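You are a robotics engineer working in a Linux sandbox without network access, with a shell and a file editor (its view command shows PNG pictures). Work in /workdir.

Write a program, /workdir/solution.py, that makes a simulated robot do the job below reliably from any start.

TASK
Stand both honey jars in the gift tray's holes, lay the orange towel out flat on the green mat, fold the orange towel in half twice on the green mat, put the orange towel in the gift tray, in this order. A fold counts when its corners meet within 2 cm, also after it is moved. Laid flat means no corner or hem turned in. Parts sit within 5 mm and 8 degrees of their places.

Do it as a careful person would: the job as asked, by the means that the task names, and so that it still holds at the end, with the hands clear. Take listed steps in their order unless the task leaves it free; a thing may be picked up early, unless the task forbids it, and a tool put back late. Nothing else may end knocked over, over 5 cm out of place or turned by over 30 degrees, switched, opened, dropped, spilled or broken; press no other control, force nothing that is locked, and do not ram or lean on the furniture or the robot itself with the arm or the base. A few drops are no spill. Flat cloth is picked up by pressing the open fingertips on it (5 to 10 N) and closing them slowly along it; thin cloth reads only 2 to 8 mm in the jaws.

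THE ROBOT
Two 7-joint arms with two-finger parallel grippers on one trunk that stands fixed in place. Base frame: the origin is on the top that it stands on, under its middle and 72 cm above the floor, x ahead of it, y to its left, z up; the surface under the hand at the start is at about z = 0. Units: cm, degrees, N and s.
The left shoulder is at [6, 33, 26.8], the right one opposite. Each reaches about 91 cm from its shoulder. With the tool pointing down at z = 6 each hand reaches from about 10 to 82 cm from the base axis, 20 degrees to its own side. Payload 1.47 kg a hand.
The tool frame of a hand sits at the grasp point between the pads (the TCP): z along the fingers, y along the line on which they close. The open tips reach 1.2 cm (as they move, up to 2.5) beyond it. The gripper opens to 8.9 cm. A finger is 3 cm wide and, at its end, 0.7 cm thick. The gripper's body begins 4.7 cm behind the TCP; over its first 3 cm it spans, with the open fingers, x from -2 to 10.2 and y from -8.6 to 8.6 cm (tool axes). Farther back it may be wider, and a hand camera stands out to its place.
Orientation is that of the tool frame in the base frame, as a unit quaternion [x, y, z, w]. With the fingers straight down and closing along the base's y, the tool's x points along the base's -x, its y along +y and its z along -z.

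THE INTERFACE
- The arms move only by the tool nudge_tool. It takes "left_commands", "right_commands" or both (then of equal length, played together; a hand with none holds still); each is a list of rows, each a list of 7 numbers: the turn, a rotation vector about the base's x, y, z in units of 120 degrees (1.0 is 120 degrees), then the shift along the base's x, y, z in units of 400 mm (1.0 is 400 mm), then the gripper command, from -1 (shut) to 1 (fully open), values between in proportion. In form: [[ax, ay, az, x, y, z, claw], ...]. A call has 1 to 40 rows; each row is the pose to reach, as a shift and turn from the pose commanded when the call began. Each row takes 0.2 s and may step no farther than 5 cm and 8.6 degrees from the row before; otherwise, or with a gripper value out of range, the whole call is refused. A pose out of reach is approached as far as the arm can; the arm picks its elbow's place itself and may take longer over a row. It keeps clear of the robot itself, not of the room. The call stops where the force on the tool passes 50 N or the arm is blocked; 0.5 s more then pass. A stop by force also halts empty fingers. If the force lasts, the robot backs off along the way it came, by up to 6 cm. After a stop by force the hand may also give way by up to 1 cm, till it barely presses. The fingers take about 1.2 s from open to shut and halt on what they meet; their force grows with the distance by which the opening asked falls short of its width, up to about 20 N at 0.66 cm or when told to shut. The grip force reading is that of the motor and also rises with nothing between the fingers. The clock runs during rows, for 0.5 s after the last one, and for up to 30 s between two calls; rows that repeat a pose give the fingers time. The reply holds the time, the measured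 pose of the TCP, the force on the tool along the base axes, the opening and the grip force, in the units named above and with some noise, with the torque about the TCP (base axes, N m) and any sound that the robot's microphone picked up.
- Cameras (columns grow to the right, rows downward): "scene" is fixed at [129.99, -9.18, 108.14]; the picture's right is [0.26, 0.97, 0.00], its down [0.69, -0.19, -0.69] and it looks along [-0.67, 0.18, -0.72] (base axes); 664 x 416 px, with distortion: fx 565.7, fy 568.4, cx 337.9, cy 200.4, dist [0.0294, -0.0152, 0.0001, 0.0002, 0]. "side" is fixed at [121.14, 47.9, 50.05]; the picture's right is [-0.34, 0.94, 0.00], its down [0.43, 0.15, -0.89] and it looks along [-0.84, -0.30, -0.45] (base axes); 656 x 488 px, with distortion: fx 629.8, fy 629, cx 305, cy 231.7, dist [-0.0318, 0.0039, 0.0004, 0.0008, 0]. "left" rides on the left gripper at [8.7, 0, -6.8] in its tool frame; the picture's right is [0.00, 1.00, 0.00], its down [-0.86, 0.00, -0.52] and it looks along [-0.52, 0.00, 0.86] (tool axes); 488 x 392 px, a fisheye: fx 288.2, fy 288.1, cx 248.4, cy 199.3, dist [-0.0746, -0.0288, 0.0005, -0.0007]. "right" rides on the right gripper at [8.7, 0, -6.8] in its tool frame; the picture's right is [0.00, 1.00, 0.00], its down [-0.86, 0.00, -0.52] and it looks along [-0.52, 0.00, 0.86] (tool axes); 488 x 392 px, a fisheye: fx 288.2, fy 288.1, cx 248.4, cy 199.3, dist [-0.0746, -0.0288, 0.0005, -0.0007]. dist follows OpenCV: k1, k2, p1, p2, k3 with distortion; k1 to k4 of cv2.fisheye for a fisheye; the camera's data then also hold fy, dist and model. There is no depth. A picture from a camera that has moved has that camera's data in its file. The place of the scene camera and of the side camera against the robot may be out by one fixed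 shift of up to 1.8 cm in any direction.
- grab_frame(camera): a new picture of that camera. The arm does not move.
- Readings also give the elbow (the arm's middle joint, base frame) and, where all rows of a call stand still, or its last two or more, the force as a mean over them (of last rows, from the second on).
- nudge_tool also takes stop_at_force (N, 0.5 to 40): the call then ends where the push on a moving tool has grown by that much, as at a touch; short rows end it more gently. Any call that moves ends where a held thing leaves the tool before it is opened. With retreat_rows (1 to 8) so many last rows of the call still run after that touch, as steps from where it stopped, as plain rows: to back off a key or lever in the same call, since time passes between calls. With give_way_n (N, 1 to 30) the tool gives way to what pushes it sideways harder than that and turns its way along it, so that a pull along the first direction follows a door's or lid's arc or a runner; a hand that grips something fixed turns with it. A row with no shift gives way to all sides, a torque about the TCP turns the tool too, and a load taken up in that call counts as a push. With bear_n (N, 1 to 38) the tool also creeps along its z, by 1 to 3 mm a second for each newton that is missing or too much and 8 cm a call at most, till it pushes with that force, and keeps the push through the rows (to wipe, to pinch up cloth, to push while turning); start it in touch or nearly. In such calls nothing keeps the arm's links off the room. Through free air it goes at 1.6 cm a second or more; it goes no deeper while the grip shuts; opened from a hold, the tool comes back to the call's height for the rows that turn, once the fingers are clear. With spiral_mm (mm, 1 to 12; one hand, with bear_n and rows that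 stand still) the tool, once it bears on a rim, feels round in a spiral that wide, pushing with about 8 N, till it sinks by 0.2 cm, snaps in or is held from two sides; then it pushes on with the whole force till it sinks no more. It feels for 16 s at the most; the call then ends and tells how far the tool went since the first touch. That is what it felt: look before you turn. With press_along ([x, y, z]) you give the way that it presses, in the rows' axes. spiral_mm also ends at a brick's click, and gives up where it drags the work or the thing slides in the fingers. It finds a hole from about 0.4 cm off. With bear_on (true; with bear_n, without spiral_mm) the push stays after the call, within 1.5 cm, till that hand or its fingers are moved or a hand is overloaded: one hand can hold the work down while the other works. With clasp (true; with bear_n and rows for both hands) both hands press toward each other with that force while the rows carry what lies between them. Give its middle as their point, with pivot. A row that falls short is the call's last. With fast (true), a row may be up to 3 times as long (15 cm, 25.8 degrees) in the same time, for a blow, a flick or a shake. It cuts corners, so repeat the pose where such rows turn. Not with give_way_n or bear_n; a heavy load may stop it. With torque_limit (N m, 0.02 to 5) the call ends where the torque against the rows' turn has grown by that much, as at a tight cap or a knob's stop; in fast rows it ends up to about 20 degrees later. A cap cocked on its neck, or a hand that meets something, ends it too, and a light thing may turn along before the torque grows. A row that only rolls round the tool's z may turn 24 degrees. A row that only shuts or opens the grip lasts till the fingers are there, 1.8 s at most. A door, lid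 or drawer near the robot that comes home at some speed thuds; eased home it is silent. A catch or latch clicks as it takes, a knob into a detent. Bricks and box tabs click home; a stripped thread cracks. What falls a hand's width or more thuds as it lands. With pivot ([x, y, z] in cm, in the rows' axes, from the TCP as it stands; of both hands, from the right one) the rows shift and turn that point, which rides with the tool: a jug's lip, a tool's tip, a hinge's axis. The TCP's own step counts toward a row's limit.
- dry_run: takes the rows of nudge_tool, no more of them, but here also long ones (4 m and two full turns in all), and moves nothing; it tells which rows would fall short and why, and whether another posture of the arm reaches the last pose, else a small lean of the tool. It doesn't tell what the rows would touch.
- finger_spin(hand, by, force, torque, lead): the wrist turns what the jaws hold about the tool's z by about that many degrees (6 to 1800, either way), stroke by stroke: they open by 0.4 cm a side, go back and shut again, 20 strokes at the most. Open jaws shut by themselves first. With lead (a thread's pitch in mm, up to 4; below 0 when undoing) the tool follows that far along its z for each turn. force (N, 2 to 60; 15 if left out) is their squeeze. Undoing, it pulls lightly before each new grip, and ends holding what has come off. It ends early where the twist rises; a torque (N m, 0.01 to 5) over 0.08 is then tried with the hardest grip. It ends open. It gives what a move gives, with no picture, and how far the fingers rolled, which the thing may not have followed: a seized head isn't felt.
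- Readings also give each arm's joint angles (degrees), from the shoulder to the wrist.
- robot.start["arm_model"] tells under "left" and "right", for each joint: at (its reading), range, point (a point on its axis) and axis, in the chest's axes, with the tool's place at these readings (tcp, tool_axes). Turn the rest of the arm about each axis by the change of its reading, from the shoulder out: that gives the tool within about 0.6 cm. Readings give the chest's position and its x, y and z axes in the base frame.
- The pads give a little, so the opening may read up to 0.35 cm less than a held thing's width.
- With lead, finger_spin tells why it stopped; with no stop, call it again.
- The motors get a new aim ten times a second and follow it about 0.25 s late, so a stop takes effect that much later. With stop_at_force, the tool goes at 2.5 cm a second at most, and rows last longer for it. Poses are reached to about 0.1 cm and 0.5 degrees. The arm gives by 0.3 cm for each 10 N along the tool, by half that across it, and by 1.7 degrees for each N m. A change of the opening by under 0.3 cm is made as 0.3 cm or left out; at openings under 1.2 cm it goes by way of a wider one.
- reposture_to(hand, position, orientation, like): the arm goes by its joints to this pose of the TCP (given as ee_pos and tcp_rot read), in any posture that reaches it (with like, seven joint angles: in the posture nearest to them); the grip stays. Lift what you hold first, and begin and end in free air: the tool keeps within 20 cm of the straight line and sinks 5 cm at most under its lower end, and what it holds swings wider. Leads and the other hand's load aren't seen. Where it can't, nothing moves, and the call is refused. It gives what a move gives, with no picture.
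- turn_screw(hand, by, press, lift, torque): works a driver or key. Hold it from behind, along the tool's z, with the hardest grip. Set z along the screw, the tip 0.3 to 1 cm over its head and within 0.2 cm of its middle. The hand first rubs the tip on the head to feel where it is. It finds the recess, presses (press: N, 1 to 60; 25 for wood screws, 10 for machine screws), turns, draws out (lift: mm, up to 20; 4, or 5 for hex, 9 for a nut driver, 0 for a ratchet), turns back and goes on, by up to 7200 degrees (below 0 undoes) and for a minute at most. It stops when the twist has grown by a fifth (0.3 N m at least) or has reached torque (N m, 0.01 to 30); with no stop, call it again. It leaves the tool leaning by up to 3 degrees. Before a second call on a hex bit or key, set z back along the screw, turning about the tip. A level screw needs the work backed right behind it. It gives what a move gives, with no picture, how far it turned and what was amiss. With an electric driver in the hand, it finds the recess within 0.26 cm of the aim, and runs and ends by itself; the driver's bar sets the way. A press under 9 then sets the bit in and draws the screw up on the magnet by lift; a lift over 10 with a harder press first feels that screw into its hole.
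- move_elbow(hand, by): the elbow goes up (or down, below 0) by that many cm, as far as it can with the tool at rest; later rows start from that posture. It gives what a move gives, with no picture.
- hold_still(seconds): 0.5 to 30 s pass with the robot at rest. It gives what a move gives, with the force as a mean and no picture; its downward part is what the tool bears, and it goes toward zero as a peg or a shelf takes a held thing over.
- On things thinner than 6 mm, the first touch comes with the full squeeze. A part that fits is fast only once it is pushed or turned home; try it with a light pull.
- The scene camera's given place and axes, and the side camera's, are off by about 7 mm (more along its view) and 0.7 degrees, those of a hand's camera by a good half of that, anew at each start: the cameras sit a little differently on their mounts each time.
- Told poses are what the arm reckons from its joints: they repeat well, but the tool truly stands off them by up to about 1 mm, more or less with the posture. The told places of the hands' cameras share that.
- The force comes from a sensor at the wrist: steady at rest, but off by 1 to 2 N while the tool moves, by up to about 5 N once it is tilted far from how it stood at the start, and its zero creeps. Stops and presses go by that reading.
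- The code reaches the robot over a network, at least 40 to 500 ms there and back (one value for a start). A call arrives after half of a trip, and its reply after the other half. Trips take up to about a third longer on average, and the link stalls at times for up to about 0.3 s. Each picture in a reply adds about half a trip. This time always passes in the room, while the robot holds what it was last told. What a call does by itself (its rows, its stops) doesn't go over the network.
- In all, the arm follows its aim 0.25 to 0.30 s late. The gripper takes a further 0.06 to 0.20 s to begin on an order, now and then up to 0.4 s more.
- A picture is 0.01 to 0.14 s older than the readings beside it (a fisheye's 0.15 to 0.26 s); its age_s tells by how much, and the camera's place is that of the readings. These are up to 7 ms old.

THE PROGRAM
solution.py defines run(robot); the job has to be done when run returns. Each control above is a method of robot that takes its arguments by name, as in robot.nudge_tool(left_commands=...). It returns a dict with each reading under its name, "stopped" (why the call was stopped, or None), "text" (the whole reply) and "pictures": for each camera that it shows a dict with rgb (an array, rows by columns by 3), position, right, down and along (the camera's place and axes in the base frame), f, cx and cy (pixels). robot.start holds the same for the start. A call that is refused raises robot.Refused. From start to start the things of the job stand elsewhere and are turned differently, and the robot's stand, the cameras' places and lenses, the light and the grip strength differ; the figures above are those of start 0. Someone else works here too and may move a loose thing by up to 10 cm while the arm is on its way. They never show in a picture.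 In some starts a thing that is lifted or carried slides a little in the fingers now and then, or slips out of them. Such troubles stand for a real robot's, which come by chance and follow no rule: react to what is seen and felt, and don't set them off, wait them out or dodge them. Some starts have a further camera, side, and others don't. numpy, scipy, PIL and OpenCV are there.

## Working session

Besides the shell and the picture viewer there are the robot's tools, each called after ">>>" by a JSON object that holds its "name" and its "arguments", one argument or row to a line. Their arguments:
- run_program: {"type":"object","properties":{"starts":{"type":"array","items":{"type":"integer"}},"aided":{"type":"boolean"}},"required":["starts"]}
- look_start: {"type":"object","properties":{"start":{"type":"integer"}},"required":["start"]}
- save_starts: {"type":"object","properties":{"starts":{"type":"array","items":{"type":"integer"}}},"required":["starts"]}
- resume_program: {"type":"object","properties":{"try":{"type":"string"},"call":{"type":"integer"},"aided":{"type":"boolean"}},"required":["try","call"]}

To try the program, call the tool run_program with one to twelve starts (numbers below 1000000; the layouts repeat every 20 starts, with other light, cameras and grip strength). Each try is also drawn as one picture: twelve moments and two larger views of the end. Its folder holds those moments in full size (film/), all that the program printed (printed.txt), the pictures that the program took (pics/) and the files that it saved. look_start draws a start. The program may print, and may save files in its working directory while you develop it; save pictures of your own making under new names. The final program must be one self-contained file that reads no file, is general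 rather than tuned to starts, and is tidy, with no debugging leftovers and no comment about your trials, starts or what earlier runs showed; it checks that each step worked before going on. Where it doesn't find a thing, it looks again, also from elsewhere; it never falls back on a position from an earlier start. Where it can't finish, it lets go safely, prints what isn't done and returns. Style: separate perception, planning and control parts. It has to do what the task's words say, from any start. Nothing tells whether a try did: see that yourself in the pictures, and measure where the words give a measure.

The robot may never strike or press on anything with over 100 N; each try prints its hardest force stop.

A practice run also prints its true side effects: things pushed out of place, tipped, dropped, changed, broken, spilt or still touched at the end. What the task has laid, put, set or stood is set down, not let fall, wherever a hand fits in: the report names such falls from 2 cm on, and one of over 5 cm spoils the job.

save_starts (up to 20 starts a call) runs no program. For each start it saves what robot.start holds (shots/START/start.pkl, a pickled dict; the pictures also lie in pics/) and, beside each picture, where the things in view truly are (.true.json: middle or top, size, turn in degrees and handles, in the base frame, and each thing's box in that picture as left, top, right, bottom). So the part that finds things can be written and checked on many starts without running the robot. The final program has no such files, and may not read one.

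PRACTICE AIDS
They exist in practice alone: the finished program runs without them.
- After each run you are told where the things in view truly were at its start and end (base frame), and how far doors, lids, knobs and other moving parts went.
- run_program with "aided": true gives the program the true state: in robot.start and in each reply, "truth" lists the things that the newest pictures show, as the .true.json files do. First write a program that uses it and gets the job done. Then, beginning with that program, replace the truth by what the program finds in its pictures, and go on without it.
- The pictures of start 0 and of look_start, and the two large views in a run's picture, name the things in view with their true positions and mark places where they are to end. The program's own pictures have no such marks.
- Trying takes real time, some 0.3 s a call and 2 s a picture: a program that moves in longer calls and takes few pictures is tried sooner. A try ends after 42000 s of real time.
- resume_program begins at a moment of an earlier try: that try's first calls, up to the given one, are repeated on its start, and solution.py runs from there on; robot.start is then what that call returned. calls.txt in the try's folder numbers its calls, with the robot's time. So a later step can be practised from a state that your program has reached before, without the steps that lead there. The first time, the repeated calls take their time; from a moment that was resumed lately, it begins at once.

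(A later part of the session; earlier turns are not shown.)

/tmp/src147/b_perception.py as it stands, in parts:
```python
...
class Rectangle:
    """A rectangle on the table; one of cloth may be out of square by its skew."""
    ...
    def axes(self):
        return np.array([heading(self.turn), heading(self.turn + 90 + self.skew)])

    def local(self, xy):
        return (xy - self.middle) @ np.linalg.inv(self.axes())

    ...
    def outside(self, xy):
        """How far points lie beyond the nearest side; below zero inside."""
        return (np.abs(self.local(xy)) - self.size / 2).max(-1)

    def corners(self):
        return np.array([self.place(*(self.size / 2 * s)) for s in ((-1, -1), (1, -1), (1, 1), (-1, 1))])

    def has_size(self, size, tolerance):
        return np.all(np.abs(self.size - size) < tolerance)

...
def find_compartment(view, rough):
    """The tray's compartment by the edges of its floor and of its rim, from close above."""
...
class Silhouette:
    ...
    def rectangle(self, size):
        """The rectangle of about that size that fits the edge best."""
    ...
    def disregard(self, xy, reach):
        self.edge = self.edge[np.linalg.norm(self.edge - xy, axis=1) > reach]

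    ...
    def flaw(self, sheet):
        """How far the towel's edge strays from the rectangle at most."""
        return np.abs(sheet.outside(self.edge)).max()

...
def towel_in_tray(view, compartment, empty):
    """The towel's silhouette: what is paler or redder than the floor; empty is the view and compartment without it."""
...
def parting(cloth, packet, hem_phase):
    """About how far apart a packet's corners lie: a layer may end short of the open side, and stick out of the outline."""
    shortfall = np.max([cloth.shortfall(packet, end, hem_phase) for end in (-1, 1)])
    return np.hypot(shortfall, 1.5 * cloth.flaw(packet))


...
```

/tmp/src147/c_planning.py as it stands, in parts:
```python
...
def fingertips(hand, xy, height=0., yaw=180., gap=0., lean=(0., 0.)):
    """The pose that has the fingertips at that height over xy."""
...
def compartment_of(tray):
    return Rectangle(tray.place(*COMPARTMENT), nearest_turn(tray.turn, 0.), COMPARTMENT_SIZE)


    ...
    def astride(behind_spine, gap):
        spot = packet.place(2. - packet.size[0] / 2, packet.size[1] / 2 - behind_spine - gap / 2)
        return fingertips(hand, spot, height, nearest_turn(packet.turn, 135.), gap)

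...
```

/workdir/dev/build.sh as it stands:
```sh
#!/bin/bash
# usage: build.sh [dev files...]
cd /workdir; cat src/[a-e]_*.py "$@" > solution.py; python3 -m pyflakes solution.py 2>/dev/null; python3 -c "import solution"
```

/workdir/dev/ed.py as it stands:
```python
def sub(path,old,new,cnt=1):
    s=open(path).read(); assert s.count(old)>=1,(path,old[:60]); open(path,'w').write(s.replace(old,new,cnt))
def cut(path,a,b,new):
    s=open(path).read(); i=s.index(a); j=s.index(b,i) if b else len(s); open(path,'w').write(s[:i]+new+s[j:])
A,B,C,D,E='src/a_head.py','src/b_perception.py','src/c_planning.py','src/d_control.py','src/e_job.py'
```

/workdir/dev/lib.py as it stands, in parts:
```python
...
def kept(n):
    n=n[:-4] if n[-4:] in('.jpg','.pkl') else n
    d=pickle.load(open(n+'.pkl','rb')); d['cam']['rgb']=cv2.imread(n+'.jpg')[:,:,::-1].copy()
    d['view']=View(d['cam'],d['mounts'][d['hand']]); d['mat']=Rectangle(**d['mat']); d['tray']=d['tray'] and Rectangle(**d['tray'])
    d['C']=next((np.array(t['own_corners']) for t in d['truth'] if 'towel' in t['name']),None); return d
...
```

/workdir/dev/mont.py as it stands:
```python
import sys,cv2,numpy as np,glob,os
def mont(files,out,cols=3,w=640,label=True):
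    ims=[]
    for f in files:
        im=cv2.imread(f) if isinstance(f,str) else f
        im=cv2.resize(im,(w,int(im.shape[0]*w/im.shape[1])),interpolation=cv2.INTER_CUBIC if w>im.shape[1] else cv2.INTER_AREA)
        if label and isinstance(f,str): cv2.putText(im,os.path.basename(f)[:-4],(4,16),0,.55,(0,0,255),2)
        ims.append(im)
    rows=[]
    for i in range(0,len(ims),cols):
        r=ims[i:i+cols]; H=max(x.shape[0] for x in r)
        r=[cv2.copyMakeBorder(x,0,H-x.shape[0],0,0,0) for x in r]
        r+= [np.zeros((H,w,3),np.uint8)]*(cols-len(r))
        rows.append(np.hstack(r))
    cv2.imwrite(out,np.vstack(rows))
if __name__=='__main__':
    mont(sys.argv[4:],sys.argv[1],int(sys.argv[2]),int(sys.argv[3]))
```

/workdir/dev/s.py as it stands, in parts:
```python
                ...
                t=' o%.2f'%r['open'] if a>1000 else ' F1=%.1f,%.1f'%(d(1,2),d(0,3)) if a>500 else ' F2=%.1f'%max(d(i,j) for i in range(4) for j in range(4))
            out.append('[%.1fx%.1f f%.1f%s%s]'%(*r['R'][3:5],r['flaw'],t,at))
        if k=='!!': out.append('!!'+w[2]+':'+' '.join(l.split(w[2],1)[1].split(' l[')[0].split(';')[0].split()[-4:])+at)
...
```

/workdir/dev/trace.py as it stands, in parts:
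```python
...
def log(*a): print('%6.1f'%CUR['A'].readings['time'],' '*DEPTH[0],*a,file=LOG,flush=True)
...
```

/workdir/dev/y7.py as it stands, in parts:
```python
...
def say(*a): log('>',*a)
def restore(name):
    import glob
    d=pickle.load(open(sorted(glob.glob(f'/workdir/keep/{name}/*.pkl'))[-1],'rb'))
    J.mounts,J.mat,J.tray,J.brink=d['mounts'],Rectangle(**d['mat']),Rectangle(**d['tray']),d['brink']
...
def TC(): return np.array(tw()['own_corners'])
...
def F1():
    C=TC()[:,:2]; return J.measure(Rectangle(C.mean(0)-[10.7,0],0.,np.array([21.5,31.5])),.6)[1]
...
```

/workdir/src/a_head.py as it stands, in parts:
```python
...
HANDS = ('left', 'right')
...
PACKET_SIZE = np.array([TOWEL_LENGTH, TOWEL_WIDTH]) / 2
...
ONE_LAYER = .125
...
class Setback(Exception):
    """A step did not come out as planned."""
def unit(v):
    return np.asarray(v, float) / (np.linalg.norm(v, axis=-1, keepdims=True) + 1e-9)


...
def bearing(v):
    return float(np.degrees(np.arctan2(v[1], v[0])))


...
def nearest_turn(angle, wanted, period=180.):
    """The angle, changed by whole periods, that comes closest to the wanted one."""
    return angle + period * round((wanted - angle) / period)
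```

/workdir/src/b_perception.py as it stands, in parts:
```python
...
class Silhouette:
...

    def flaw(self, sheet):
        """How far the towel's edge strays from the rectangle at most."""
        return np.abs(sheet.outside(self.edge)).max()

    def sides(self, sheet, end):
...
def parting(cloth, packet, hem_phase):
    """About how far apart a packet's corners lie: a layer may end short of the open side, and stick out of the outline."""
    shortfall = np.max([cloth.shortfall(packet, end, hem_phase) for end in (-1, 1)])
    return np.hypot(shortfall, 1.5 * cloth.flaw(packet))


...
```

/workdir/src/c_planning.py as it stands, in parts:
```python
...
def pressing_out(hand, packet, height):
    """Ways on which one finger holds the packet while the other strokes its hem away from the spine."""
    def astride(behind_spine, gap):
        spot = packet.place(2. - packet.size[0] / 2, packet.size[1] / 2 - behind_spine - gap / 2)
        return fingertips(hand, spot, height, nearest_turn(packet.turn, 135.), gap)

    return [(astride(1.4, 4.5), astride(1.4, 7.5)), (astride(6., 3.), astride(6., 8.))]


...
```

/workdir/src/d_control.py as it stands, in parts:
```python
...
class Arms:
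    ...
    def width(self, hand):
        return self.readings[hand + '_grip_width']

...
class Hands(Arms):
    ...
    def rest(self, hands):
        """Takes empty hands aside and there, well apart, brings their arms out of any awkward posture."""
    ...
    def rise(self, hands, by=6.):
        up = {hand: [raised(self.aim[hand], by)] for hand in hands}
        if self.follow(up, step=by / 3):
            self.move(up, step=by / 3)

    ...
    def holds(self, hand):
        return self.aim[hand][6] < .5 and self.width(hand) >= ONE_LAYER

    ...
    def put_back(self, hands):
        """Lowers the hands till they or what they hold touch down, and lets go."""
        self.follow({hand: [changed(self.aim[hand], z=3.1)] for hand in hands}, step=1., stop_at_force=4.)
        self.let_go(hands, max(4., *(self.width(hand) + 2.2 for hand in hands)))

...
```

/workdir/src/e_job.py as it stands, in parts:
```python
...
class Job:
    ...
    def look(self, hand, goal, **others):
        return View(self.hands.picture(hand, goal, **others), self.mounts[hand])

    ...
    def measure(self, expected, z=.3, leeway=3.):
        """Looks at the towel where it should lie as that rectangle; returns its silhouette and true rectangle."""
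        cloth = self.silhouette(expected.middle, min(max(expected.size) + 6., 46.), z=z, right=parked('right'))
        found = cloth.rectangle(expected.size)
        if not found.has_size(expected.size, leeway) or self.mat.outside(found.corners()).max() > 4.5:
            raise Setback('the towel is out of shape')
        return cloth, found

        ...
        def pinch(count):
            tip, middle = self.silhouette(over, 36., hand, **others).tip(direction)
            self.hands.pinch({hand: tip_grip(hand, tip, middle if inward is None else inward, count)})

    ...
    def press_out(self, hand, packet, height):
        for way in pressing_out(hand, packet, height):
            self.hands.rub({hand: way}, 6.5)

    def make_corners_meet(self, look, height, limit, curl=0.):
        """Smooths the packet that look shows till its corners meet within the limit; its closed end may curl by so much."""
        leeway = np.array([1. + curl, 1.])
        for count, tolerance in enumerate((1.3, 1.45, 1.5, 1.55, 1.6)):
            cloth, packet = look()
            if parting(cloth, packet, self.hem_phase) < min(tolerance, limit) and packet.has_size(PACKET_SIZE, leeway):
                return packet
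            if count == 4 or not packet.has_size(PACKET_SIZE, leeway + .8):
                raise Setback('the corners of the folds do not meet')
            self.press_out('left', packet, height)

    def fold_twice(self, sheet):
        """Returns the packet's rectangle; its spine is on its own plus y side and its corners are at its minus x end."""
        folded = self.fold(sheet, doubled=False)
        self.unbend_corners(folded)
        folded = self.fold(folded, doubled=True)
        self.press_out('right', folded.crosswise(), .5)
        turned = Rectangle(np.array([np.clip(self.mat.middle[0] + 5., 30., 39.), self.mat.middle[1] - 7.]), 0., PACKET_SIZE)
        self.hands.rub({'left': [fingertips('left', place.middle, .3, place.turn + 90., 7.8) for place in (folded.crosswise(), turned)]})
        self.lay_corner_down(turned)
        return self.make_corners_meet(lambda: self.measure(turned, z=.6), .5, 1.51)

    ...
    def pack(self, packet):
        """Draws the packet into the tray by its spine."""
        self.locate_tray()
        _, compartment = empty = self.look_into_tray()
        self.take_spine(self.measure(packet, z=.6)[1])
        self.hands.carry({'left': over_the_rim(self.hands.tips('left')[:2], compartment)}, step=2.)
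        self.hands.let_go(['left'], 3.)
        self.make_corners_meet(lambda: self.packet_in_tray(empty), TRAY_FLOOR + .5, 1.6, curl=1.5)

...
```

```bash
cd /workdir && cat dev/trace.py; cat dev/t48.py; cat dev/fd.py; cat dev/dg.py
```

```text
# ---- development tracing
import functools, os, time, traceback
LOG=open('log.txt','w'); DEPTH=[0]; CUR={}
np.set_printoptions(precision=1,suppress=True,linewidth=250)
def log(*a): print('%6.1f'%CUR['A'].readings['time'],' '*DEPTH[0],*a,file=LOG,flush=True)
def things():
    T=CUR['A'].readings.get('truth') or []
    return T['things'] if isinstance(T,dict) else T
def tw():
    t=[t for t in things() if 'towel' in t['name']]
    return t[0] if t else None
def tws():
    t=tw()
    if not t: return ''
    c=np.array(t['own_corners']); d=lambda i,j:round(float(np.linalg.norm(c[i]-c[j])),1)
    return 'C%s o%.2f top%.1f d%s'.replace('d%s','d%s m'+str(t['centre'][:2]).replace(' ',''))%(str(c.tolist()).replace(' ',''),t['lies_open'],t['top_z'],str([d(0,1),d(1,2),d(2,3),d(3,0),d(0,2),d(1,3)]).replace(' ',''))
def hs():
    L=CUR['A'].readings
    return ' '.join('%s%s w%.2f'%(h[0],str(np.round(L[h+'_ee_pos'],1).tolist()).replace(' ',''),L[h+'_grip_width']) for h in HANDS)
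def fmt(r):
    if isinstance(r,Rectangle): return 'R(%s %.1f %s %.1f)'%(r.middle,r.turn,r.size,r.skew)
    if isinstance(r,(float,np.floating)): return '%.2f'%r
    if isinstance(r,(tuple,list)): return ' '.join(fmt(x) for x in r)
    if isinstance(r,np.ndarray): return str(r)
    return '' if r is None or not isinstance(r,(str,int,bool,np.bool_)) else str(r)
def trace(cls,name,state=True):
    f=getattr(cls,name)
    @functools.wraps(f)
    def g(*a,**k):
        DEPTH[0]+=1
        try: r=f(*a,**k)
        except Setback as e:
            DEPTH[0]-=1
            if not getattr(e,'told',0): log('!!',name,str(e)[:200],hs(),tws()); e.told=1
            raise
        DEPTH[0]-=1
        log(name,fmt(r),*((hs(),tws()) if state else ()))
        return r
    setattr(cls,name,g)
_init=Arms.__init__
def init(s,robot): CUR['A']=s; CUR['n']=0; _init(s,robot)
Arms.__init__=init
_follow=Arms.follow
def follow(s,ways,*a,**k):
    r=_follow(s,ways,*a,**k)
    if r and 'stop_at_force' not in k: log('   stop:',r[:110],hs(),'goal',*[w[-1] for w in ways.values()],*[np.round(s.readings[h+'_joint angles']).astype(int) for h in ways])
    return r
Arms.follow=follow
for n in ('gather','stretch','let_go','stroke','take_jar','seat_jar'): trace(Hands,n)
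for n in ('rectangle','flaw','sides','shortfall'): trace(Silhouette,n,False)
trace(Silhouette,'tip')
for n in ('survey','locate_tray','locate_heap','loose_jars','fill_hole','move_jar','take_long_hem','trail','stroke_out','right_jar'): trace(Job,n,False)
for n in ('spread','take_near_hem','smooth_corners','lift_middle','fold','pack','take_spine','fold_twice','press_out','unbend_corners','lay_corner_down','square_up','keep_towel_in','free_hands'): trace(Job,n)
import json
DATA=open('data.jsonl','w')
def rec(tag,**k):
    t=tw(); A=CUR['A']
    d=dict(tag=tag,t=A.readings['time'],cycle=CUR.get('cycle'),C=t and t['own_corners'],open=t and t['lies_open'],top=t and t['top_z'],
           tips={h:np.round(A.tips(h),2).tolist() for h in HANDS},w={h:A.width(h) for h in HANDS},**k)
    print(json.dumps(d,default=lambda o:[*np.round(o.middle,2),round(o.turn,2),*np.round(o.size,2),round(o.skew,2)] if isinstance(o,Rectangle) else np.round(o,3).tolist()),file=DATA,flush=True)
def after(cls,name,fn):
    f=getattr(cls,name)
    def g(*a,**k):
        r=f(*a,**k); fn(r,*a,**k); return r
    setattr(cls,name,g)
after(Hands,'gather',lambda r,*a,**k: rec('gather'))
after(Hands,'carry',lambda r,*a,**k: rec('carry'))
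after(Silhouette,'rectangle',lambda r,s,size: rec('rect',R=r,flaw=Silhouette.flaw.__wrapped__(s,r),size=size,miss=[s.missing(c) for c in r.corners()],pic=CUR.get('pic')))
for n in ('spread','fold','pack'): after(Job,n,lambda r,*a,n=n,**k: rec(n,R=r))
_sb=stripe_bearing
def stripe_bearing(*a): r=_sb(*a); log('stripes','%.0f'%r); return r
after(Job,'survey',lambda r,J: log('brink',J.brink-J.mat.middle[0]))
def jars(): return [t for t in things() if 'jar' in t['name']]
S=int(os.getcwd().split('start')[-1]) if 'start' in os.getcwd() else 0
after(Silhouette,'sides',lambda r,s,sheet,end: rec('sides',sides=r,R=sheet,end=end,pic=CUR.get('pic')))
after(Job,'lift_middle',lambda r,*a: rec('lift',ok=bool(r)))
import pickle
KEEP='/workdir/keep/'+os.path.basename(os.getcwd())
_jinit=Job.__init__
def jinit(s,r): CUR['J']=s; os.makedirs(KEEP,exist_ok=True); _jinit(s,r)
Job.__init__=jinit
def keep(r,H,hand):
    J=CUR.get('J')
    if not J or J.mat is None: return
    CUR['pt']=max(round(H.readings['time'],1),CUR.get('pt',0)+.1); CUR['pic']=n='%s/%06.1f'%(KEEP,CUR['pt']); cv2.imwrite(n+'.jpg',r['rgb'][:,:,::-1],[1,97,cv2.IMWRITE_JPEG_SAMPLING_FACTOR,cv2.IMWRITE_JPEG_SAMPLING_FACTOR_444])
    pickle.dump(dict(cam={k:v for k,v in r.items() if k!='rgb'},hand=hand,mounts=J.mounts,mat=vars(J.mat),tray=J.tray and vars(J.tray),brink=J.brink,aim=H.aim,call=CUR['n'],truth=things()),open(n+'.pkl','wb'))
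after(Hands,'snapshot',keep)
after(Arms,'call',lambda *a,**k: CUR.update(n=CUR['n']+1))
_run=run
def run(robot):
    try: _run(robot)
    except Exception: traceback.print_exc(file=LOG); LOG.flush(); raise
    log('END',hs(),tws(),'cpu',round(time.process_time()))

_rep=Arms.reposture
def rep(s,h,g): log('reposture',h,np.round(s.readings[h+'_joint angles']).astype(int)); _rep(s,h,g)
Arms.reposture=rep
_fj=fit_jar
def fit_jar(v,*a):
    r=_fj(v,*a)
    if len(v)>1: log('lying',fmt(r),[(t['centre'],t['tilt']) for t in jars() if np.linalg.norm(a[0]-t['centre'][:2])<12])
    return r

_ch=corner_height
def corner_height(*a): r=_ch(*a); log('height','%.2f'%r,tws()); return r
_ub=unbending
def unbending(*a): log('unbending',a[2],*a[3:]); return _ub(*a)
_fo=finger_offset
def finger_offset(v,t,*a): r=_fo(v,t,*a); log('offset %.2f tips %.2f %.2f %.2f'%(r,*t)); return r
after(Job,'reach_exactly',lambda r,J,G,c,a: log('exact',*['%.2f'%((J.hands.tips(h)[:2]-G[h][:2])@a) for h in HANDS],'aim',*['%.2f'%((J.hands.aim[h][:2]-G[h][:2])@a) for h in HANDS],tws()))
exec(open('/workdir/dev/lib.py').read())
import re
from itertools import combinations
out=[]
for f in sorted(glob.glob('/workdir/runs/1[345]*_start*/log.txt')):
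    DD=[json.loads(l) for l in open(f.replace('log.txt','data.jsonl'))]
    L=open(f).read().split('\n')
    for i,l in enumerate(L):
        if ' shortfall ' in l and ' shortfall ' in L[i-2] and i+1<len(L) and ' flaw ' in L[i+1]:
            t=float(l.split()[0]); sf=[float(x) for x in L[i-2].split()[2:]+l.split()[2:]]
            d=[d for d in DD if d['tag']=='rect' and d['t']<=t+.1][-1]
            if d['R'][1]>30 or not d['C']: continue
            C=np.array(d['C']); D=max(np.linalg.norm(a-b) for a,b in combinations(C,2))
            R=Rectangle(np.array(d['R'][:2]),d['R'][2],np.array(d['R'][3:5]),d['R'][5])
            k=kept(d['pic']); S=towel_on_mat(k['view'],k['mat'],k['brink'],.6)
            a=S.sides(R.crosswise(),-1); b=S.sides(R.crosswise(),1); loc=R.local(S.edge); o=np.abs(R.outside(S.edge))
            fo=o[loc[:,0]<0].max(); fc=o[np.linalg.norm(S.edge-R.corners()[2],axis=1)>4].max(); p=np.r_[np.ptp(R.local(C[:,:2]),axis=0),np.ptp(C[:,2])]
            out.append(dict(s=f.split('/')[3],t=t,D=D,p=p,sf=sf,flaw=d['flaw'],fo=fo,fc=fc,size=R.size,skew=R.skew,lo=a.sum(),ls=b.sum()))
pickle.dump(out,open('/tmp/pk.pkl','wb'))
for d in out: print(d['s'].replace('start',''),'%4.0f D%.1f'%(d['t'],d['D']),'(%.1f %.1f %.1f)'%tuple(d['p']),'sf %.1f %.1f|%.1f %.1f'%tuple(d['sf']),'f %.1f %.1f %.1f'%(d['flaw'],d['fc'],d['fo']),'len %.1f %.1f'%(d['lo'],d['ls']))
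"""fd.py RUN.. : fold part per cycle: true corner distances"""
import sys,re,glob,json,numpy as np
for run in sys.argv[1:]:
  for f in sorted(glob.glob(f'/workdir/runs/{run}_start*/log.txt')):
    out=None
    for l in open(f):
        w=l.split()
        if len(w)<2: continue
        m=re.search(r'C(\[\[.*?\]\])',l); C=np.array(json.loads(m.group(1))) if m else np.zeros((4,3))
        D=max(np.linalg.norm(a-b) for a in C for b in C); D1=max(np.linalg.norm(C[0]-C[3]),np.linalg.norm(C[1]-C[2]))
        if w[1]=='spread': out=[f.split('start')[1].split('/')[0],w[0][:-2].rjust(4)]; n=0; sf=[]
        if out is None: continue
        if w[1]=='fold': n+=1; out.append('F1 %.1f'%D1 if n==1 else 'F2 %.1f'%D)
        elif w[1]=='unbend_corners': out.append('>%.1f'%D1)
        elif w[1]=='offset': out.append('o'+w[2])
        elif w[1]=='gather' and n==1: out.append('w'+'/'.join(x[:4] for x in re.findall(r' w(-?[\d.]+)',l)))
        elif w[1]=='press_out': out.append('pr%.1f'%D)
        elif w[1]=='height': out.append('h%.1f(%.1f)'%(float(w[2]),D))
        elif w[1]=='shortfall': sf+=[float(x) for x in w[2:4]]
        elif w[1]=='flaw' and sf: out.append('[%.1f]'%np.hypot(max(sf),1.5*float(w[2]))); sf=[]
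        elif w[1]=='take_spine': out.append('| clamp')
        elif w[1]=='let_go' and '| clamp' in out: out.append('tray%.1f'%D)
        elif w[1]=='pack': print(*out,'DONE %.1f'%D); out=None
        elif w[1]=='!!' and w[2]!='gather': print(*out,'!!',' '.join(w[2:]).split(' l[')[0][-40:]); out=None
        elif w[1] in('note','END'): print(*out,'!!'); out=None
"""dg.py RUN [starts] : one line per start"""
import sys,re,glob,json,numpy as np
for f in sorted(glob.glob(f'/workdir/runs/{sys.argv[1]}_start*/log.txt')):
    s=f.split('start')[1].split('/')[0]
    if sys.argv[2:] and s not in sys.argv[2:]: continue
    out=[s]; DD=[json.loads(l) for l in open(f.replace('log.txt','data.jsonl'))]
    for l in open(f):
        w=l.split()
        if len(w)<2: continue
        ws='/'.join(x[1:4] for x in re.findall(r' w(-?[\d.]+)',l))
        if w[1]=='trail': out.append('tr')
        elif w[1]=='stretch': out.append('S%.0f'%float(w[2]))
        elif w[1]=='take_near_hem': out.append('FLIP%.0f(%s)'%(float(w[2]),ws))
        elif w[1]=='stroke_out': out.append('i')
        elif w[1]=='smooth_corners':
            d=[d for d in DD if d['tag']=='rect' and d['t']<=float(w[0])+.1][-1]
            out.append('[%s f%.1f m%s]@%s'%('FLAT' if ' True ' in l else 'NF %.0fx%.0f'%tuple(d['R'][3:5]),d['flaw'],','.join('%.1f'%m for m in d['miss']),w[0][:-2]))
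        elif w[1] in('fold','fold_twice','pack'): out.append(w[1].upper())
        elif w[1]=='!!': out.append('E' if w[2]=='gather' else '!!%s:%s@%s'%(w[2],re.sub(r'stopped in row \d+ |;.*','',' '.join(w[3:]).split(' l[')[0])[-42:],w[0][:-2]))
        elif w[1]=='note': out.append('\n   ')
    print(*out)
```

```bash
cd /workdir && python3 dev/dg.py 149; cat dev/lib.py; cat dev/y7.py; cat dev/q.py; cat dev/l.sh
```

```text
320 !!move_jar:(left hand): the held thing left the tool@92 E tr S47 S36 i i [FLAT f0.3 m0.0,0.3,0.3,0.3]@440 FOLD FOLD FOLD_TWICE !!pack:the corners of the folds do not meet@839 
    !!trail:the towel is not where it should be@949 
    tr tr tr !!take_long_hem:the fingers are empty@1147
321 !!take_jar:the jar is not in the fingers@89 tr S47 S40 i [FLAT f0.4 m0.1,0.3,0.5,0.4]@392 FOLD FOLD FOLD_TWICE PACK
322 tr S47 S40 i [FLAT f0.4 m0.3,0.2,0.5,0.3]@340 FOLD !!lift_middle:the towel does not come up evenly@468 
    tr tr S47 S39 i i [FLAT f0.5 m0.5,0.5,0.4,0.4]@799 FOLD FOLD !!fold_twice:the corners of the folds do not meet@1093
323 tr S47 S40 i [FLAT f0.5 m0.4,0.4,0.5,0.2]@368 FOLD FOLD FOLD_TWICE PACK
325 !!take_jar:the jar is not in the fingers@68 tr S47 S40 i i [FLAT f0.6 m0.5,0.1,0.3,0.3]@455 FOLD FOLD !!fold_twice:the corners of the folds do not meet@824 
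    tr S47 S38 i [FLAT f0.4 m0.3,0.3,0.3,0.2]@1099 FOLD FOLD !!fold_twice:the corners of the folds do not meet@1440
327 tr S47 S38 i i [FLAT f0.7 m0.5,0.3,1.5,0.5]@344 FOLD FOLD FOLD_TWICE PACK
329 tr S47 S40 i [FLAT f0.5 m0.1,0.2,0.5,0.5]@348 FOLD !!lift_middle:the towel does not come up evenly@470 
    S42 S38 !!spread:the towel is not where it should be@624 
    tr S47 S40 i [FLAT f0.5 m0.3,0.4,0.6,0.1]@855 FOLD !!lift_middle:the towel does not come up evenly@984 
    tr tr tr tr !!take_long_hem:the hands do not get opposite corners@1219
331 !!move_jar:(left hand): the held thing left the tool@58 tr S42 S40 !!spread:the towel is not where it should be@315 
    tr S47 S38 i [FLAT f0.4 m0.1,0.3,0.2,0.3]@528 FOLD FOLD FOLD_TWICE PACK
333 !!move_jar:(left hand): the held thing left the tool@98 tr E S46 S35 !!spread:the towel did not open out@368 
    tr S37 tr S41 S38 i i [NF 31x43 f0.9 m0.2,1.2,0.3,0.1]@741 S38 FLIP38(.28/.16) i [FLAT f0.8 m0.4,0.4,0.4,0.4]@884 FOLD FOLD FOLD_TWICE PACK
334 tr S47 S40 i [FLAT f0.5 m0.6,0.3,0.3,0.4]@318 FOLD FOLD FOLD_TWICE PACK
336 tr S47 S38 i i i i [NF 32x43 f4.9 m0.6,0.3,3.1,6.5]@394 E S33 FLIP33(.24/.20) [FLAT f0.4 m0.2,0.2,0.8,0.1]@540 FOLD !!lift_middle:the towel does not come up evenly@636 
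    tr tr S46 S37 [NF 31x43 f1.0 m0.9,0.2,1.3,0.3]@904 S37 FLIP37(.24/.31) [FLAT f0.9 m0.8,0.4,1.3,0.6]@1028 FOLD FOLD !!fold_twice:the corners of the folds do not meet@1323
338 !!move_jar:(left hand): the held thing left the tool@62 tr S45 S38 i i [FLAT f0.4 m0.1,0.0,0.4,0.4]@417 FOLD FOLD FOLD_TWICE PACK
import glob,json,sys,os,time
for f in ('a_head','b_perception','c_planning','d_control'):
    if os.path.exists(f'/workdir/src/{f}.py'): exec(open(f'/workdir/src/{f}.py').read())
sys.path.insert(0,'/workdir/dev')
from mont import mont
def load(path):
    d=json.load(open(path[:-4]+'.json')); d['rgb']=cv2.imread(path)[:,:,::-1].copy(); return d
def truth(s):
    T=[]
    for f in glob.glob(f'/workdir/shots/{s%20}/pics/*.true.json'): T+=json.load(open(f))['things']
    g=lambda n,k:[np.array(x) for x in {tuple(t[k][:2]) for t in T if n in t['name'] and k in t}]
    return dict(mat=g('mat','top')[0],jars=g('jar','centre'),tray=g('tray','centre')[0],heap=g('towel','centre')[0])
def show(plan): 
    im=np.uint8(np.clip(plan.rgb,0,255))[:,:,::-1].copy(); im[~plan.seen]//=3; return im
def px(plan,xy): return tuple(np.round((np.array(xy)-plan.first)/plan.cell).astype(int).tolist())
np.set_printoptions(precision=2,suppress=True,linewidth=200)

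import pickle
def kept(n):
    n=n[:-4] if n[-4:] in('.jpg','.pkl') else n
    d=pickle.load(open(n+'.pkl','rb')); d['cam']['rgb']=cv2.imread(n+'.jpg')[:,:,::-1].copy()
    d['view']=View(d['cam'],d['mounts'][d['hand']]); d['mat']=Rectangle(**d['mat']); d['tray']=d['tray'] and Rectangle(**d['tray'])
    d['C']=next((np.array(t['own_corners']) for t in d['truth'] if 'towel' in t['name']),None); return d
def kept_at(run,s,t): return kept(max(f for f in glob.glob(f'/workdir/keep/{run}_start{s}/*.jpg') if float(os.path.basename(f)[:-4])<=t+1.))
def ray(v,p):
    d=(np.array(p,float)-v.centre)/v.focus; off=np.linalg.norm(d); A=np.linspace(0,1.2,240); return unit(np.r_[d/off*np.tan(np.interp(off,v.bend(A),A)),1.]@v.axes)
def tri(*vp):
    M=[np.eye(3)-np.outer(ray(v,p),ray(v,p)) for v,p in vp]; x=np.linalg.solve(sum(M),sum(m@v.origin for m,(v,p) in zip(M,vp))); return x,np.linalg.norm(M[0]@(x-vp[0][0].origin))

# ---- resume harness: each queue entry is a python snippet
def say(*a): log('>',*a)
def restore(name):
    import glob
    d=pickle.load(open(sorted(glob.glob(f'/workdir/keep/{name}/*.pkl'))[-1],'rb'))
    J.mounts,J.mat,J.tray,J.brink=d['mounts'],Rectangle(**d['mat']),Rectangle(**d['tray']),d['brink']
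def _run(robot):
    Q=json.load(open('/workdir/dev/queue.json')); P=Q.pop(0); json.dump(Q,open('/workdir/dev/queue.json','w'))
    J=globals()['J']=Job(robot); H=globals()['H']=J.hands; H.call('hold_still',seconds=.5)
    try: exec(P,globals())
    except Setback as e: say('!!',e)
def TC(): return np.array(tw()['own_corners'])
def show(tag):
    C=TC(); say(tag,'spread %.1f'%max(np.linalg.norm(a-b) for a in C for b in C),'at',C[3,:2],str(np.round(C-[*C[3,:2],0],1).tolist()).replace(' ',''),'w %.2f %.2f'%(H.width('left'),H.width('right')))

def F1():
    C=TC()[:,:2]; return J.measure(Rectangle(C.mean(0)-[10.7,0],0.,np.array([21.5,31.5])),.6)[1]
def st(tag):
    C=TC(); y=H.tips('right')[1]; say(tag,'w %.2f %.2f'%(H.width('left'),H.width('right')),'z %.1f %.1f'%(H.tips('left')[2],H.tips('right')[2]),np.round(C[:,1]-y,1),'top',tw()['top_z'])
def bite(run,hs=('right',),gap=5.,force=6.,lift=0.,first=(5.6,11.),up=0.):
    restore('%s_start%d'%(run,S))
    def lm(cloth,R,doubled):
        G=lambda g:both_hands(R.middle,R.size[0]-3.2,0.,R.turn,180.+R.turn,gap=g)
        J.reach_exactly({'left':G(5.6)['left'],'right':G(first[0])['right']},cloth,normal(R.axes()[0])); st('down')
        H.gather(HANDS,1.3,first[1]); st('first')
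        if lift: H.rise(HANDS,lift); st('lifted')
        if hs:
            H.set_gap(hs,2.); H.touch_down({h:changed(G(gap)[h],xy=H.aim[h][:2]) for h in hs}); st('again')
            H.bear({h:[changed(H.aim[h],gap=g) for g in np.linspace(gap,1.3,7)] for h in hs},force)
            if up: H.rise(hs,up)
            H.set_gap(hs,0.); st('second')
        H.follow({h:[changed(H.aim[h],z=8.)] for h in HANDS},step=1.); st('up')
    J.lift_middle=lm
    try: R=J.fold(F1(),True); show('folded'); J.press_out('right',R.crosswise(),.5)
    finally: show('end')
def unjam(run,rolls,gap=2.2,again=True,finish=False):
    restore('%s_start%d'%(run,S))
    def lm(cloth,R,doubled):
        G=both_hands(R.middle+[0,.07],R.size[0]-3.2,0.,R.turn,180.+R.turn,gap=5.6)
        J.reach_exactly(G,cloth,normal(R.axes()[0])); st('down')
        H.bear({h:[changed(H.aim[h],gap=g) for g in np.linspace(5.6,1.3,7)] for h in HANDS},11.); st('gathered')
        H.set_gap(HANDS,0.); st('shut'); a=H.aim['right'].copy(); T=H.tips('right')
        for r in rolls:
            if H.width('right')<.8: break
            p=changed(fingertips('right',T[:2]+[0,.015*r],.2+gap/2*abs(np.sin(np.radians(r))),a[3],0.,np.array([0.,r])),gap=gap)
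            H.set_gap(['right'],gap); H.follow({'right':[p]}); H.set_gap(['right'],0.); st('rolled %d'%r)
            if again:
                H.follow({'right':[changed(a,shift=(0,0,.8))]}); H.set_gap(['right'],1.4); H.follow({'right':[changed(a,gap=1.4)]},step=.3); H.set_gap(['right'],0.); st('again')
        H.follow({'left':[raised(H.aim['left'],5.)],'right':[raised(a,5.)]},step=1.); st('up')
        if not finish or not .32<H.width('right')<.8: raise Setback('stop')
    J.lift_middle=lm
    R=J.fold(F1(),True); show('folded')
import sys,json; json.dump(sys.argv[1:],open('/workdir/dev/queue.json','w'))
#!/bin/bash
# l.sh N [pattern]: experiment lines of the last N tries
cd /workdir; for d in $(ls -dtr runs/* | tail -n $1); do grep -E "^ *[0-9.]+ +(>|stop:)|Error" $d/log.txt | grep -E "${2:-.}" | sed -E 's/^ *[0-9.]+ +>? ?//' | cut -c1-220; done
```

```bash
cd /workdir && cat > dev/t49.py <<'EOF'
exec(open('/workdir/dev/lib.py').read())
import re
from itertools import combinations
out=[]
for f in sorted(glob.glob('/workdir/runs/1[345]*_start*/log.txt')):
    DD=[json.loads(l) for l in open(f.replace('log.txt','data.jsonl'))]
    L=open(f).read().split('\n'); name=f.split('/')[3]
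    for i,l in enumerate(L):
        if ' locate_tray' in l: tt=float(l.split()[0])
        if ' shortfall ' in l and ' shortfall ' in L[i-2] and i+1<len(L) and ' flaw ' in L[i+1]:
            t=float(l.split()[0]); sf=[float(x) for x in L[i-2].split()[2:]+l.split()[2:]]
            d=[d for d in DD if d['tag']=='rect' and d['t']<=t+.1][-1]
            if d['R'][1]<30 or not d['C']: continue
            C=np.array(d['C']); D=max(np.linalg.norm(a-b) for a,b in combinations(C,2))
            R=Rectangle(np.array(d['R'][:2]),d['R'][2],np.array(d['R'][3:5]),d['R'][5])
            e=kept(min(p for p in glob.glob(f'/workdir/keep/{name}/*.jpg') if float(os.path.basename(p)[:-4])>tt+.5))
            k=kept(d['pic']); rough=compartment_of(k['tray'])
            S=towel_in_tray(k['view'],find_compartment(k['view'],rough),(e['view'],find_compartment(e['view'],rough)))
            S.disregard(S.rectangle(PACKET_SIZE).corners()[2],9.)
            loc=R.local(S.edge); o=np.abs(R.outside(S.edge)); fo=o[loc[:,0]<0].max(); p=np.r_[np.ptp(R.local(C[:,:2]),axis=0),np.ptp(C[:,2])]
            out.append(dict(s=name,t=t,D=D,p=p,sf=sf,flaw=d['flaw'],fo=fo,size=R.size,top=d['top'],open=d['open']))
pickle.dump(out,open('/tmp/pt.pkl','wb'))
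for d in out: print(d['s'].replace('start',''),'%4.0f D%.1f'%(d['t'],d['D']),'sf %.1f'%max(d['sf']),'f %.1f %.1f'%(d['flaw'],d['fo']),'%.1fx%.1f'%tuple(d['size']),'top%.1f'%d['top'],'P%.2f'%np.hypot(.91*max(d['sf']),1.46*d['fo']+.49*max(d['size'][0]-21.5,0)))
EOF
python3 dev/t49.py
```

```text
138_186  637 D1.1 sf 1.1 f 0.2 0.3 21.5x16.3 top2.0 P1.06
138_190  778 D1.4 sf 1.0 f 0.5 0.3 21.4x16.1 top3.3 P1.06
138_190  801 D1.4 sf 0.9 f 0.5 0.4 21.5x16.1 top3.2 P1.02
138_194  657 D1.3 sf 1.3 f 0.5 0.4 20.3x16.1 top3.9 P1.31
138_194  686 D1.0 sf 0.9 f 0.5 0.4 20.2x16.1 top3.9 P1.04
138_194  713 D0.9 sf 0.8 f 0.5 0.5 20.2x16.0 top3.8 P1.04
138_196  630 D1.1 sf 0.9 f 0.2 0.4 20.2x16.3 top3.4 P1.04
138_196  653 D1.1 sf 0.9 f 0.3 0.4 20.1x16.2 top3.3 P1.02
138_196  676 D1.2 sf 0.9 f 0.6 0.5 19.7x16.1 top3.2 P1.11
138_197  627 D1.4 sf 1.4 f 0.3 0.4 21.1x16.3 top2.2 P1.44
138_197  653 D1.2 sf 0.7 f 0.3 0.3 21.0x16.2 top2.3 P0.79
138_198  689 D1.4 sf 1.1 f 4.1 1.2 20.9x15.4 top2.7 P2.03
138_198  720 D1.3 sf 0.9 f 0.3 0.3 21.3x16.1 top2.5 P0.89
139_200  637 D1.2 sf 0.8 f 0.3 0.4 21.3x16.3 top1.9 P0.93
139_201  612 D1.3 sf 0.9 f 0.3 0.3 21.4x16.1 top2.6 P0.92
139_202  950 D1.2 sf 1.1 f 0.4 0.3 20.8x16.4 top4.4 P1.12
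139_202  984 D1.3 sf 1.1 f 0.5 0.3 20.8x16.3 top4.3 P1.11
139_205  598 D1.5 sf 1.5 f 0.6 0.6 21.5x16.1 top2.9 P1.56
139_205  624 D1.4 sf 1.1 f 0.5 0.6 21.5x16.1 top2.8 P1.29
139_207  810 D2.6 sf 1.0 f 0.4 0.5 21.4x16.1 top2.9 P1.13
139_209  723 D2.8 sf 2.5 f 0.6 0.8 21.4x16.0 top3.3 P2.57
139_209  747 D2.6 sf 2.2 f 0.4 0.6 21.3x15.8 top3.3 P2.18
139_209  772 D2.4 sf 2.0 f 0.4 0.5 21.2x15.8 top3.3 P2.00
139_209 2189 D2.1 sf 1.3 f 2.3 0.3 21.2x16.3 top2.6 P1.27
139_209 2214 D1.7 sf 0.6 f 0.3 0.3 21.2x16.1 top2.3 P0.72
139_211  877 D1.3 sf 1.0 f 0.3 0.3 21.6x16.2 top2.4 P1.02
139_213  578 D1.0 sf 2.2 f 0.7 0.6 21.5x16.5 top2.0 P2.13
139_213  601 D0.9 sf 2.0 f 0.7 0.6 21.6x16.5 top2.0 P2.07
139_213  623 D0.8 sf 2.0 f 0.8 0.6 21.5x16.5 top2.0 P2.02
139_214  603 D1.1 sf 1.1 f 0.2 0.3 21.4x16.4 top2.2 P1.04
139_217  663 D0.9 sf 0.7 f 0.3 0.3 21.1x16.1 top2.4 P0.74
139_219  560 D0.9 sf 0.3 f 0.4 0.4 21.2x15.7 top4.0 P0.64
141_203  643 D1.2 sf 0.9 f 0.4 0.3 21.2x16.2 top3.4 P0.97
141_204 1201 D1.7 sf 3.7 f 1.6 2.4 21.5x14.3 top2.5 P4.83
141_204 1225 D2.1 sf 0.1 f 1.1 1.0 21.3x15.5 top2.7 P1.42
141_204 1249 D1.9 sf 3.6 f 1.2 0.9 21.4x15.2 top2.4 P3.59
141_204 1867 D1.6 sf 1.5 f 1.1 0.6 21.6x16.0 top2.2 P1.64
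141_204 1899 D1.6 sf 0.4 f 0.4 0.4 21.4x15.8 top2.2 P0.76
141_208 1028 D0.9 sf 0.6 f 0.8 0.4 20.5x15.8 top3.9 P0.82
141_208 1051 D1.0 sf 0.7 f 0.8 0.4 20.6x15.8 top4.0 P0.86
141_215 1004 D1.3 sf 1.2 f 0.4 0.4 21.6x15.9 top2.2 P1.26
141_215 1030 D1.1 sf 1.1 f 0.3 0.4 21.4x15.9 top2.2 P1.13
141_218  768 D0.6 sf 0.9 f 0.5 0.5 21.1x16.1 top2.7 P1.15
141_229  848 D1.4 sf 0.8 f 0.7 0.3 21.3x15.9 top3.1 P0.85
141_236 1165 D1.0 sf 0.6 f 0.6 0.3 21.3x15.9 top2.7 P0.70
144_241  671 D1.1 sf 0.8 f 0.4 0.4 21.4x16.0 top3.4 P0.88
144_244  844 D1.6 sf 1.4 f 0.3 0.3 21.5x16.3 top2.2 P1.32
144_244  868 D1.0 sf 0.8 f 0.3 0.4 21.3x16.1 top2.0 P0.93
144_246  756 D0.8 sf 0.9 f 0.4 0.5 21.0x16.2 top2.1 P1.10
144_247  657 D1.1 sf 0.5 f 0.3 0.4 21.4x16.1 top2.0 P0.75
144_248 1348 D1.2 sf 3.7 f 1.8 1.5 22.9x17.4 top2.0 P4.41
144_248 1372 D1.0 sf 6.9 f 1.3 2.5 22.7x18.3 top2.3 P7.59
144_249  717 D1.2 sf 0.9 f 0.3 0.3 21.4x16.2 top2.1 P0.94
144_250  688 D1.0 sf 1.2 f 0.6 0.3 20.1x16.1 top5.3 P1.22
144_250  710 D0.8 sf 0.9 f 0.6 0.3 20.2x16.0 top5.2 P0.93
144_252  651 D1.1 sf 0.8 f 0.3 0.3 21.3x16.1 top2.7 P0.91
144_256  583 D1.2 sf 0.7 f 0.4 0.3 20.9x15.9 top4.1 P0.73
146_281 1020 D1.1 sf 1.0 f 0.5 0.3 19.8x16.2 top3.6 P1.03
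146_281 1044 D0.9 sf 0.7 f 0.5 0.3 19.7x16.1 top3.6 P0.77
146_283  853 D1.8 sf 0.9 f 0.7 0.7 21.8x15.8 top2.0 P1.41
146_283  888 D1.6 sf 0.6 f 0.3 0.3 21.7x15.7 top1.9 P0.78
146_296  941 D1.1 sf 0.8 f 0.4 0.4 21.7x16.3 top1.9 P0.97
146_297  822 D1.5 sf 1.5 f 0.4 0.4 21.6x16.3 top2.3 P1.52
146_297  847 D1.1 sf 0.7 f 0.5 0.5 21.6x16.2 top2.0 P1.03
146_316  878 D1.1 sf 0.9 f 0.3 0.3 21.5x16.1 top1.9 P0.93
149_320  741 D1.0 sf 1.0 f 1.2 0.3 19.5x16.3 top5.2 P1.04
149_320  767 D0.9 sf 0.7 f 1.1 0.3 19.5x16.2 top5.2 P0.80
149_320  792 D0.8 sf 0.7 f 1.0 0.3 19.4x16.2 top5.2 P0.75
149_320  816 D0.9 sf 0.9 f 0.9 0.3 19.3x16.2 top5.2 P0.89
149_320  839 D0.9 sf 0.9 f 0.9 0.3 19.3x16.2 top5.3 P0.91
149_321  683 D1.0 sf 0.9 f 0.5 0.5 21.6x16.4 top2.2 P1.17
149_323  711 D1.3 sf 1.1 f 0.3 0.3 21.4x16.2 top3.2 P1.11
149_327  630 D0.9 sf 0.9 f 0.3 0.3 21.7x16.2 top2.4 P0.95
149_331  830 D1.0 sf 1.0 f 0.3 0.3 21.5x16.3 top2.2 P1.03
149_333 1194 D1.8 sf 0.9 f 0.5 0.5 21.6x16.0 top2.5 P1.08
149_334  619 D1.1 sf 0.7 f 0.6 0.3 20.6x16.1 top4.9 P0.76
149_338  718 D1.2 sf 1.0 f 0.3 0.3 21.7x16.2 top2.6 P1.10
```

```bash
cd /workdir && cp -r src /tmp/src149 && cat > /tmp/e.py <<'EOF'
exec(open('dev/ed.py').read())
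sub(B,'''    def flaw(self, sheet):
        """How far the towel's edge strays from the rectangle at most."""
        return np.abs(sheet.outside(self.edge)).max()
''','''    def flaw(self, sheet, end=0):
        """How far the towel's edge strays from the rectangle at most; with an end, -1 or 1, in that half alone."""
        return np.abs(sheet.outside(self.edge))[end * sheet.local(self.edge)[:, 0] >= 0].max(initial=0.)
''')
sub(B,'''    return np.hypot(shortfall, 1.5 * cloth.flaw(packet))
''','''    return np.hypot(.9 * shortfall, 1.45 * cloth.flaw(packet, -1) + .5 * max(packet.size[0] - PACKET_SIZE[0], 0.))
''')
sub(C,'(astride(6., 3.), astride(6., 8.))','(astride(5.3, 3.), astride(5.3, 8.))')
cut(E,'    def make_corners_meet','    def fold_twice','''    def make_corners_meet(self, look, height, curl=0.):
        """Smooths the packet that look shows till its corners meet; a curl of its closed end may shorten it by so much."""
        leeway = np.array([1. + curl, 1.])
        for count, tolerance in enumerate((1.35, 1.5, 1.6, 1.65, 1.7)):
            cloth, packet = look()
            if parting(cloth, packet, self.hem_phase) < tolerance and packet.has_size(PACKET_SIZE, leeway):
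                return packet
            if count == 4 or not packet.has_size(PACKET_SIZE, leeway + .8):
                raise Setback('the corners of the folds do not meet')
            self.press_out('left', packet, height)

''')
sub(E,'z=.6), .5, 1.51)','z=.6), .5)')
sub(E,'TRAY_FLOOR + .5, 1.6, curl=1.5)','TRAY_FLOOR + .5, curl=2.2)')
sub(E,'min(max(expected.size) + 6., 46.)','np.clip(max(expected.size) + 6., 29.5, 46.)')
sub(D,'self.width(hand) >= ONE_LAYER','self.width(hand) > .85 * ONE_LAYER')
EOF
python3 /tmp/e.py
cat >> dev/y7.py <<'EOF'
def peel(run,*variants):
    restore('%s_start%d'%(run,S)); R=F1()
    for hand,c,(gap,inset,force,gathered) in zip(HANDS,R.corners()[[2,1]],variants):
        inward=-unit(np.sign(R.local(c))@R.axes()); at=c+(gap/2+inset)*inward
        g=fingertips(hand,at,0.,nearest_turn(bearing(inward)+90.,180.),gap,inward)
        try: H.pinch({hand:g},force,gathered); H.rise([hand],5.)
        except Setback as e: say(e)
        say(gap,inset,force,gathered,'w %.2f'%H.width(hand),TC()[:,2])
        H.put_back([hand]); H.rest([hand])
EOF
dev/build.sh dev/trace.py dev/y7.py
python3 dev/q.py "peel('114',(4.4,.3,7.,1.3),(4.4,1.5,3.,1.3))" "peel('114',(3.2,1.2,4.,1.),(3.,.5,5.,.8))" "peel('114',(4.4,.8,2.,.8),(2.6,1.5,7.,.6))"
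```

```text
(no output)
```

>>> {"name": "resume_program", "arguments": {
  "try": "114_start149",
  "call": 159,
  "aided": true
}}

```text
start 149: the program ran to its end; ended at 556 s after 25 calls; force stops 0; side effects: none; picture: runs/152_start149/film.png
truly, at the start (base frame, cm): little honey jar middle [31.9, 21.9, 3.8], turned 71.0 degrees; little honey jar middle [35.3, 31.6, 3.8], turned 54.0 degrees; orange towel middle [39.5, -17.0, 2.1], its own corners [[28.7, -26.2, 0.6], [30.3, -17.8, 0.1], [51.4, -11.7, 0.7], [35.2, -21.2, 5.6]], 20% lying open; green mat top [30.0, 15.5, 0.0], turned 90.0 degrees; gift tray top [37.5, 53.0, 0.5], turned 90.0 degrees; gift tray middle [34.0, 53.0, 1.8], turned 90.0 degrees
truly, at the end (base frame, cm): little honey jar middle [19.7, 60.1, 4.3], turned 157.0 degrees; little honey jar middle [19.6, 46.0, 4.3], turned 70.0 degrees; orange towel middle [42.8, 8.2, 0.2], its own corners [[51.7, -6.9, 0.1], [51.8, 23.0, 0.3], [52.1, 23.9, 0.1], [52.4, -6.7, 0.1]], 50% lying open; green mat top [30.0, 15.5, 0.0], turned 90.0 degrees; gift tray top [37.5, 53.0, 0.5], turned 90.0 degrees; gift tray middle [34.0, 53.0, 1.8], turned 90.0 degrees
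```

>>> {"name": "resume_program", "arguments": {
  "try": "114_start149",
  "call": 159,
  "aided": true
}}

```text
start 149: the program ran to its end; ended at 550 s after 25 calls; force stops 0; side effects: none; picture: runs/153_start149/film.png
truly, at the start (base frame, cm): little honey jar middle [31.9, 21.9, 3.8], turned 71.0 degrees; little honey jar middle [35.3, 31.6, 3.8], turned 54.0 degrees; orange towel middle [39.5, -17.0, 2.1], its own corners [[28.7, -26.2, 0.6], [30.3, -17.8, 0.1], [51.4, -11.7, 0.7], [35.2, -21.2, 5.6]], 20% lying open; green mat top [30.0, 15.5, 0.0], turned 90.0 degrees; gift tray top [37.5, 53.0, 0.5], turned 90.0 degrees; gift tray middle [34.0, 53.0, 1.8], turned 90.0 degrees
truly, at the end (base frame, cm): little honey jar middle [19.7, 60.1, 4.3], turned 157.0 degrees; little honey jar middle [19.6, 46.0, 4.3], turned 70.0 degrees; orange towel middle [41.1, 8.1, 0.3], its own corners [[49.4, -7.3, 1.4], [48.8, 21.5, 0.2], [50.6, 23.8, 0.4], [51.4, -6.8, 0.9]], 51% lying open; green mat top [30.0, 15.5, 0.0], turned 90.0 degrees; gift tray top [37.5, 53.0, 0.5], turned 90.0 degrees; gift tray middle [34.0, 53.0, 1.8], turned 90.0 degrees
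```

>>> {"name": "resume_program", "arguments": {
  "try": "114_start149",
  "call": 159,
  "aided": true
}}

```text
start 149: the program ran to its end; ended at 548 s after 25 calls; force stops 0; side effects: none; picture: runs/154_start149/film.png
truly, at the start (base frame, cm): little honey jar middle [31.9, 21.9, 3.8], turned 71.0 degrees; little honey jar middle [35.3, 31.6, 3.8], turned 54.0 degrees; orange towel middle [39.5, -17.0, 2.1], its own corners [[28.7, -26.2, 0.6], [30.3, -17.8, 0.1], [51.4, -11.7, 0.7], [35.2, -21.2, 5.6]], 20% lying open; green mat top [30.0, 15.5, 0.0], turned 90.0 degrees; gift tray top [37.5, 53.0, 0.5], turned 90.0 degrees; gift tray middle [34.0, 53.0, 1.8], turned 90.0 degrees
truly, at the end (base frame, cm): little honey jar middle [19.7, 60.1, 4.3], turned 157.0 degrees; little honey jar middle [19.6, 46.0, 4.3], turned 70.0 degrees; orange towel middle [42.6, 8.9, 0.3], its own corners [[51.2, -5.9, 3.0], [50.4, 23.5, 0.3], [51.3, 25.0, 0.4], [53.0, -5.9, 1.5]], 50% lying open; green mat top [30.0, 15.5, 0.0], turned 90.0 degrees; gift tray top [37.5, 53.0, 0.5], turned 90.0 degrees; gift tray middle [34.0, 53.0, 1.8], turned 90.0 degrees
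```

```bash
cd /workdir && dev/l.sh 3
```

```text
4.4 0.3 7.0 1.3 w 0.32 [1.  7.2 7.  0.1]
4.4 1.5 3.0 1.3 w 0.32 [6.9 0.3 0.1 6.4]
3.2 1.2 4.0 1.0 w 0.24 [1.2 6.2 0.5 0.3]
3.0 0.5 5.0 0.8 w 0.20 [7.2 0.2 0.4 0.6]
4.4 0.8 2.0 0.8 w 0.28 [1.  6.8 7.2 0.1]
2.6 1.5 7.0 0.6 w 0.20 [9.7 0.3 0.4 9.2]
```

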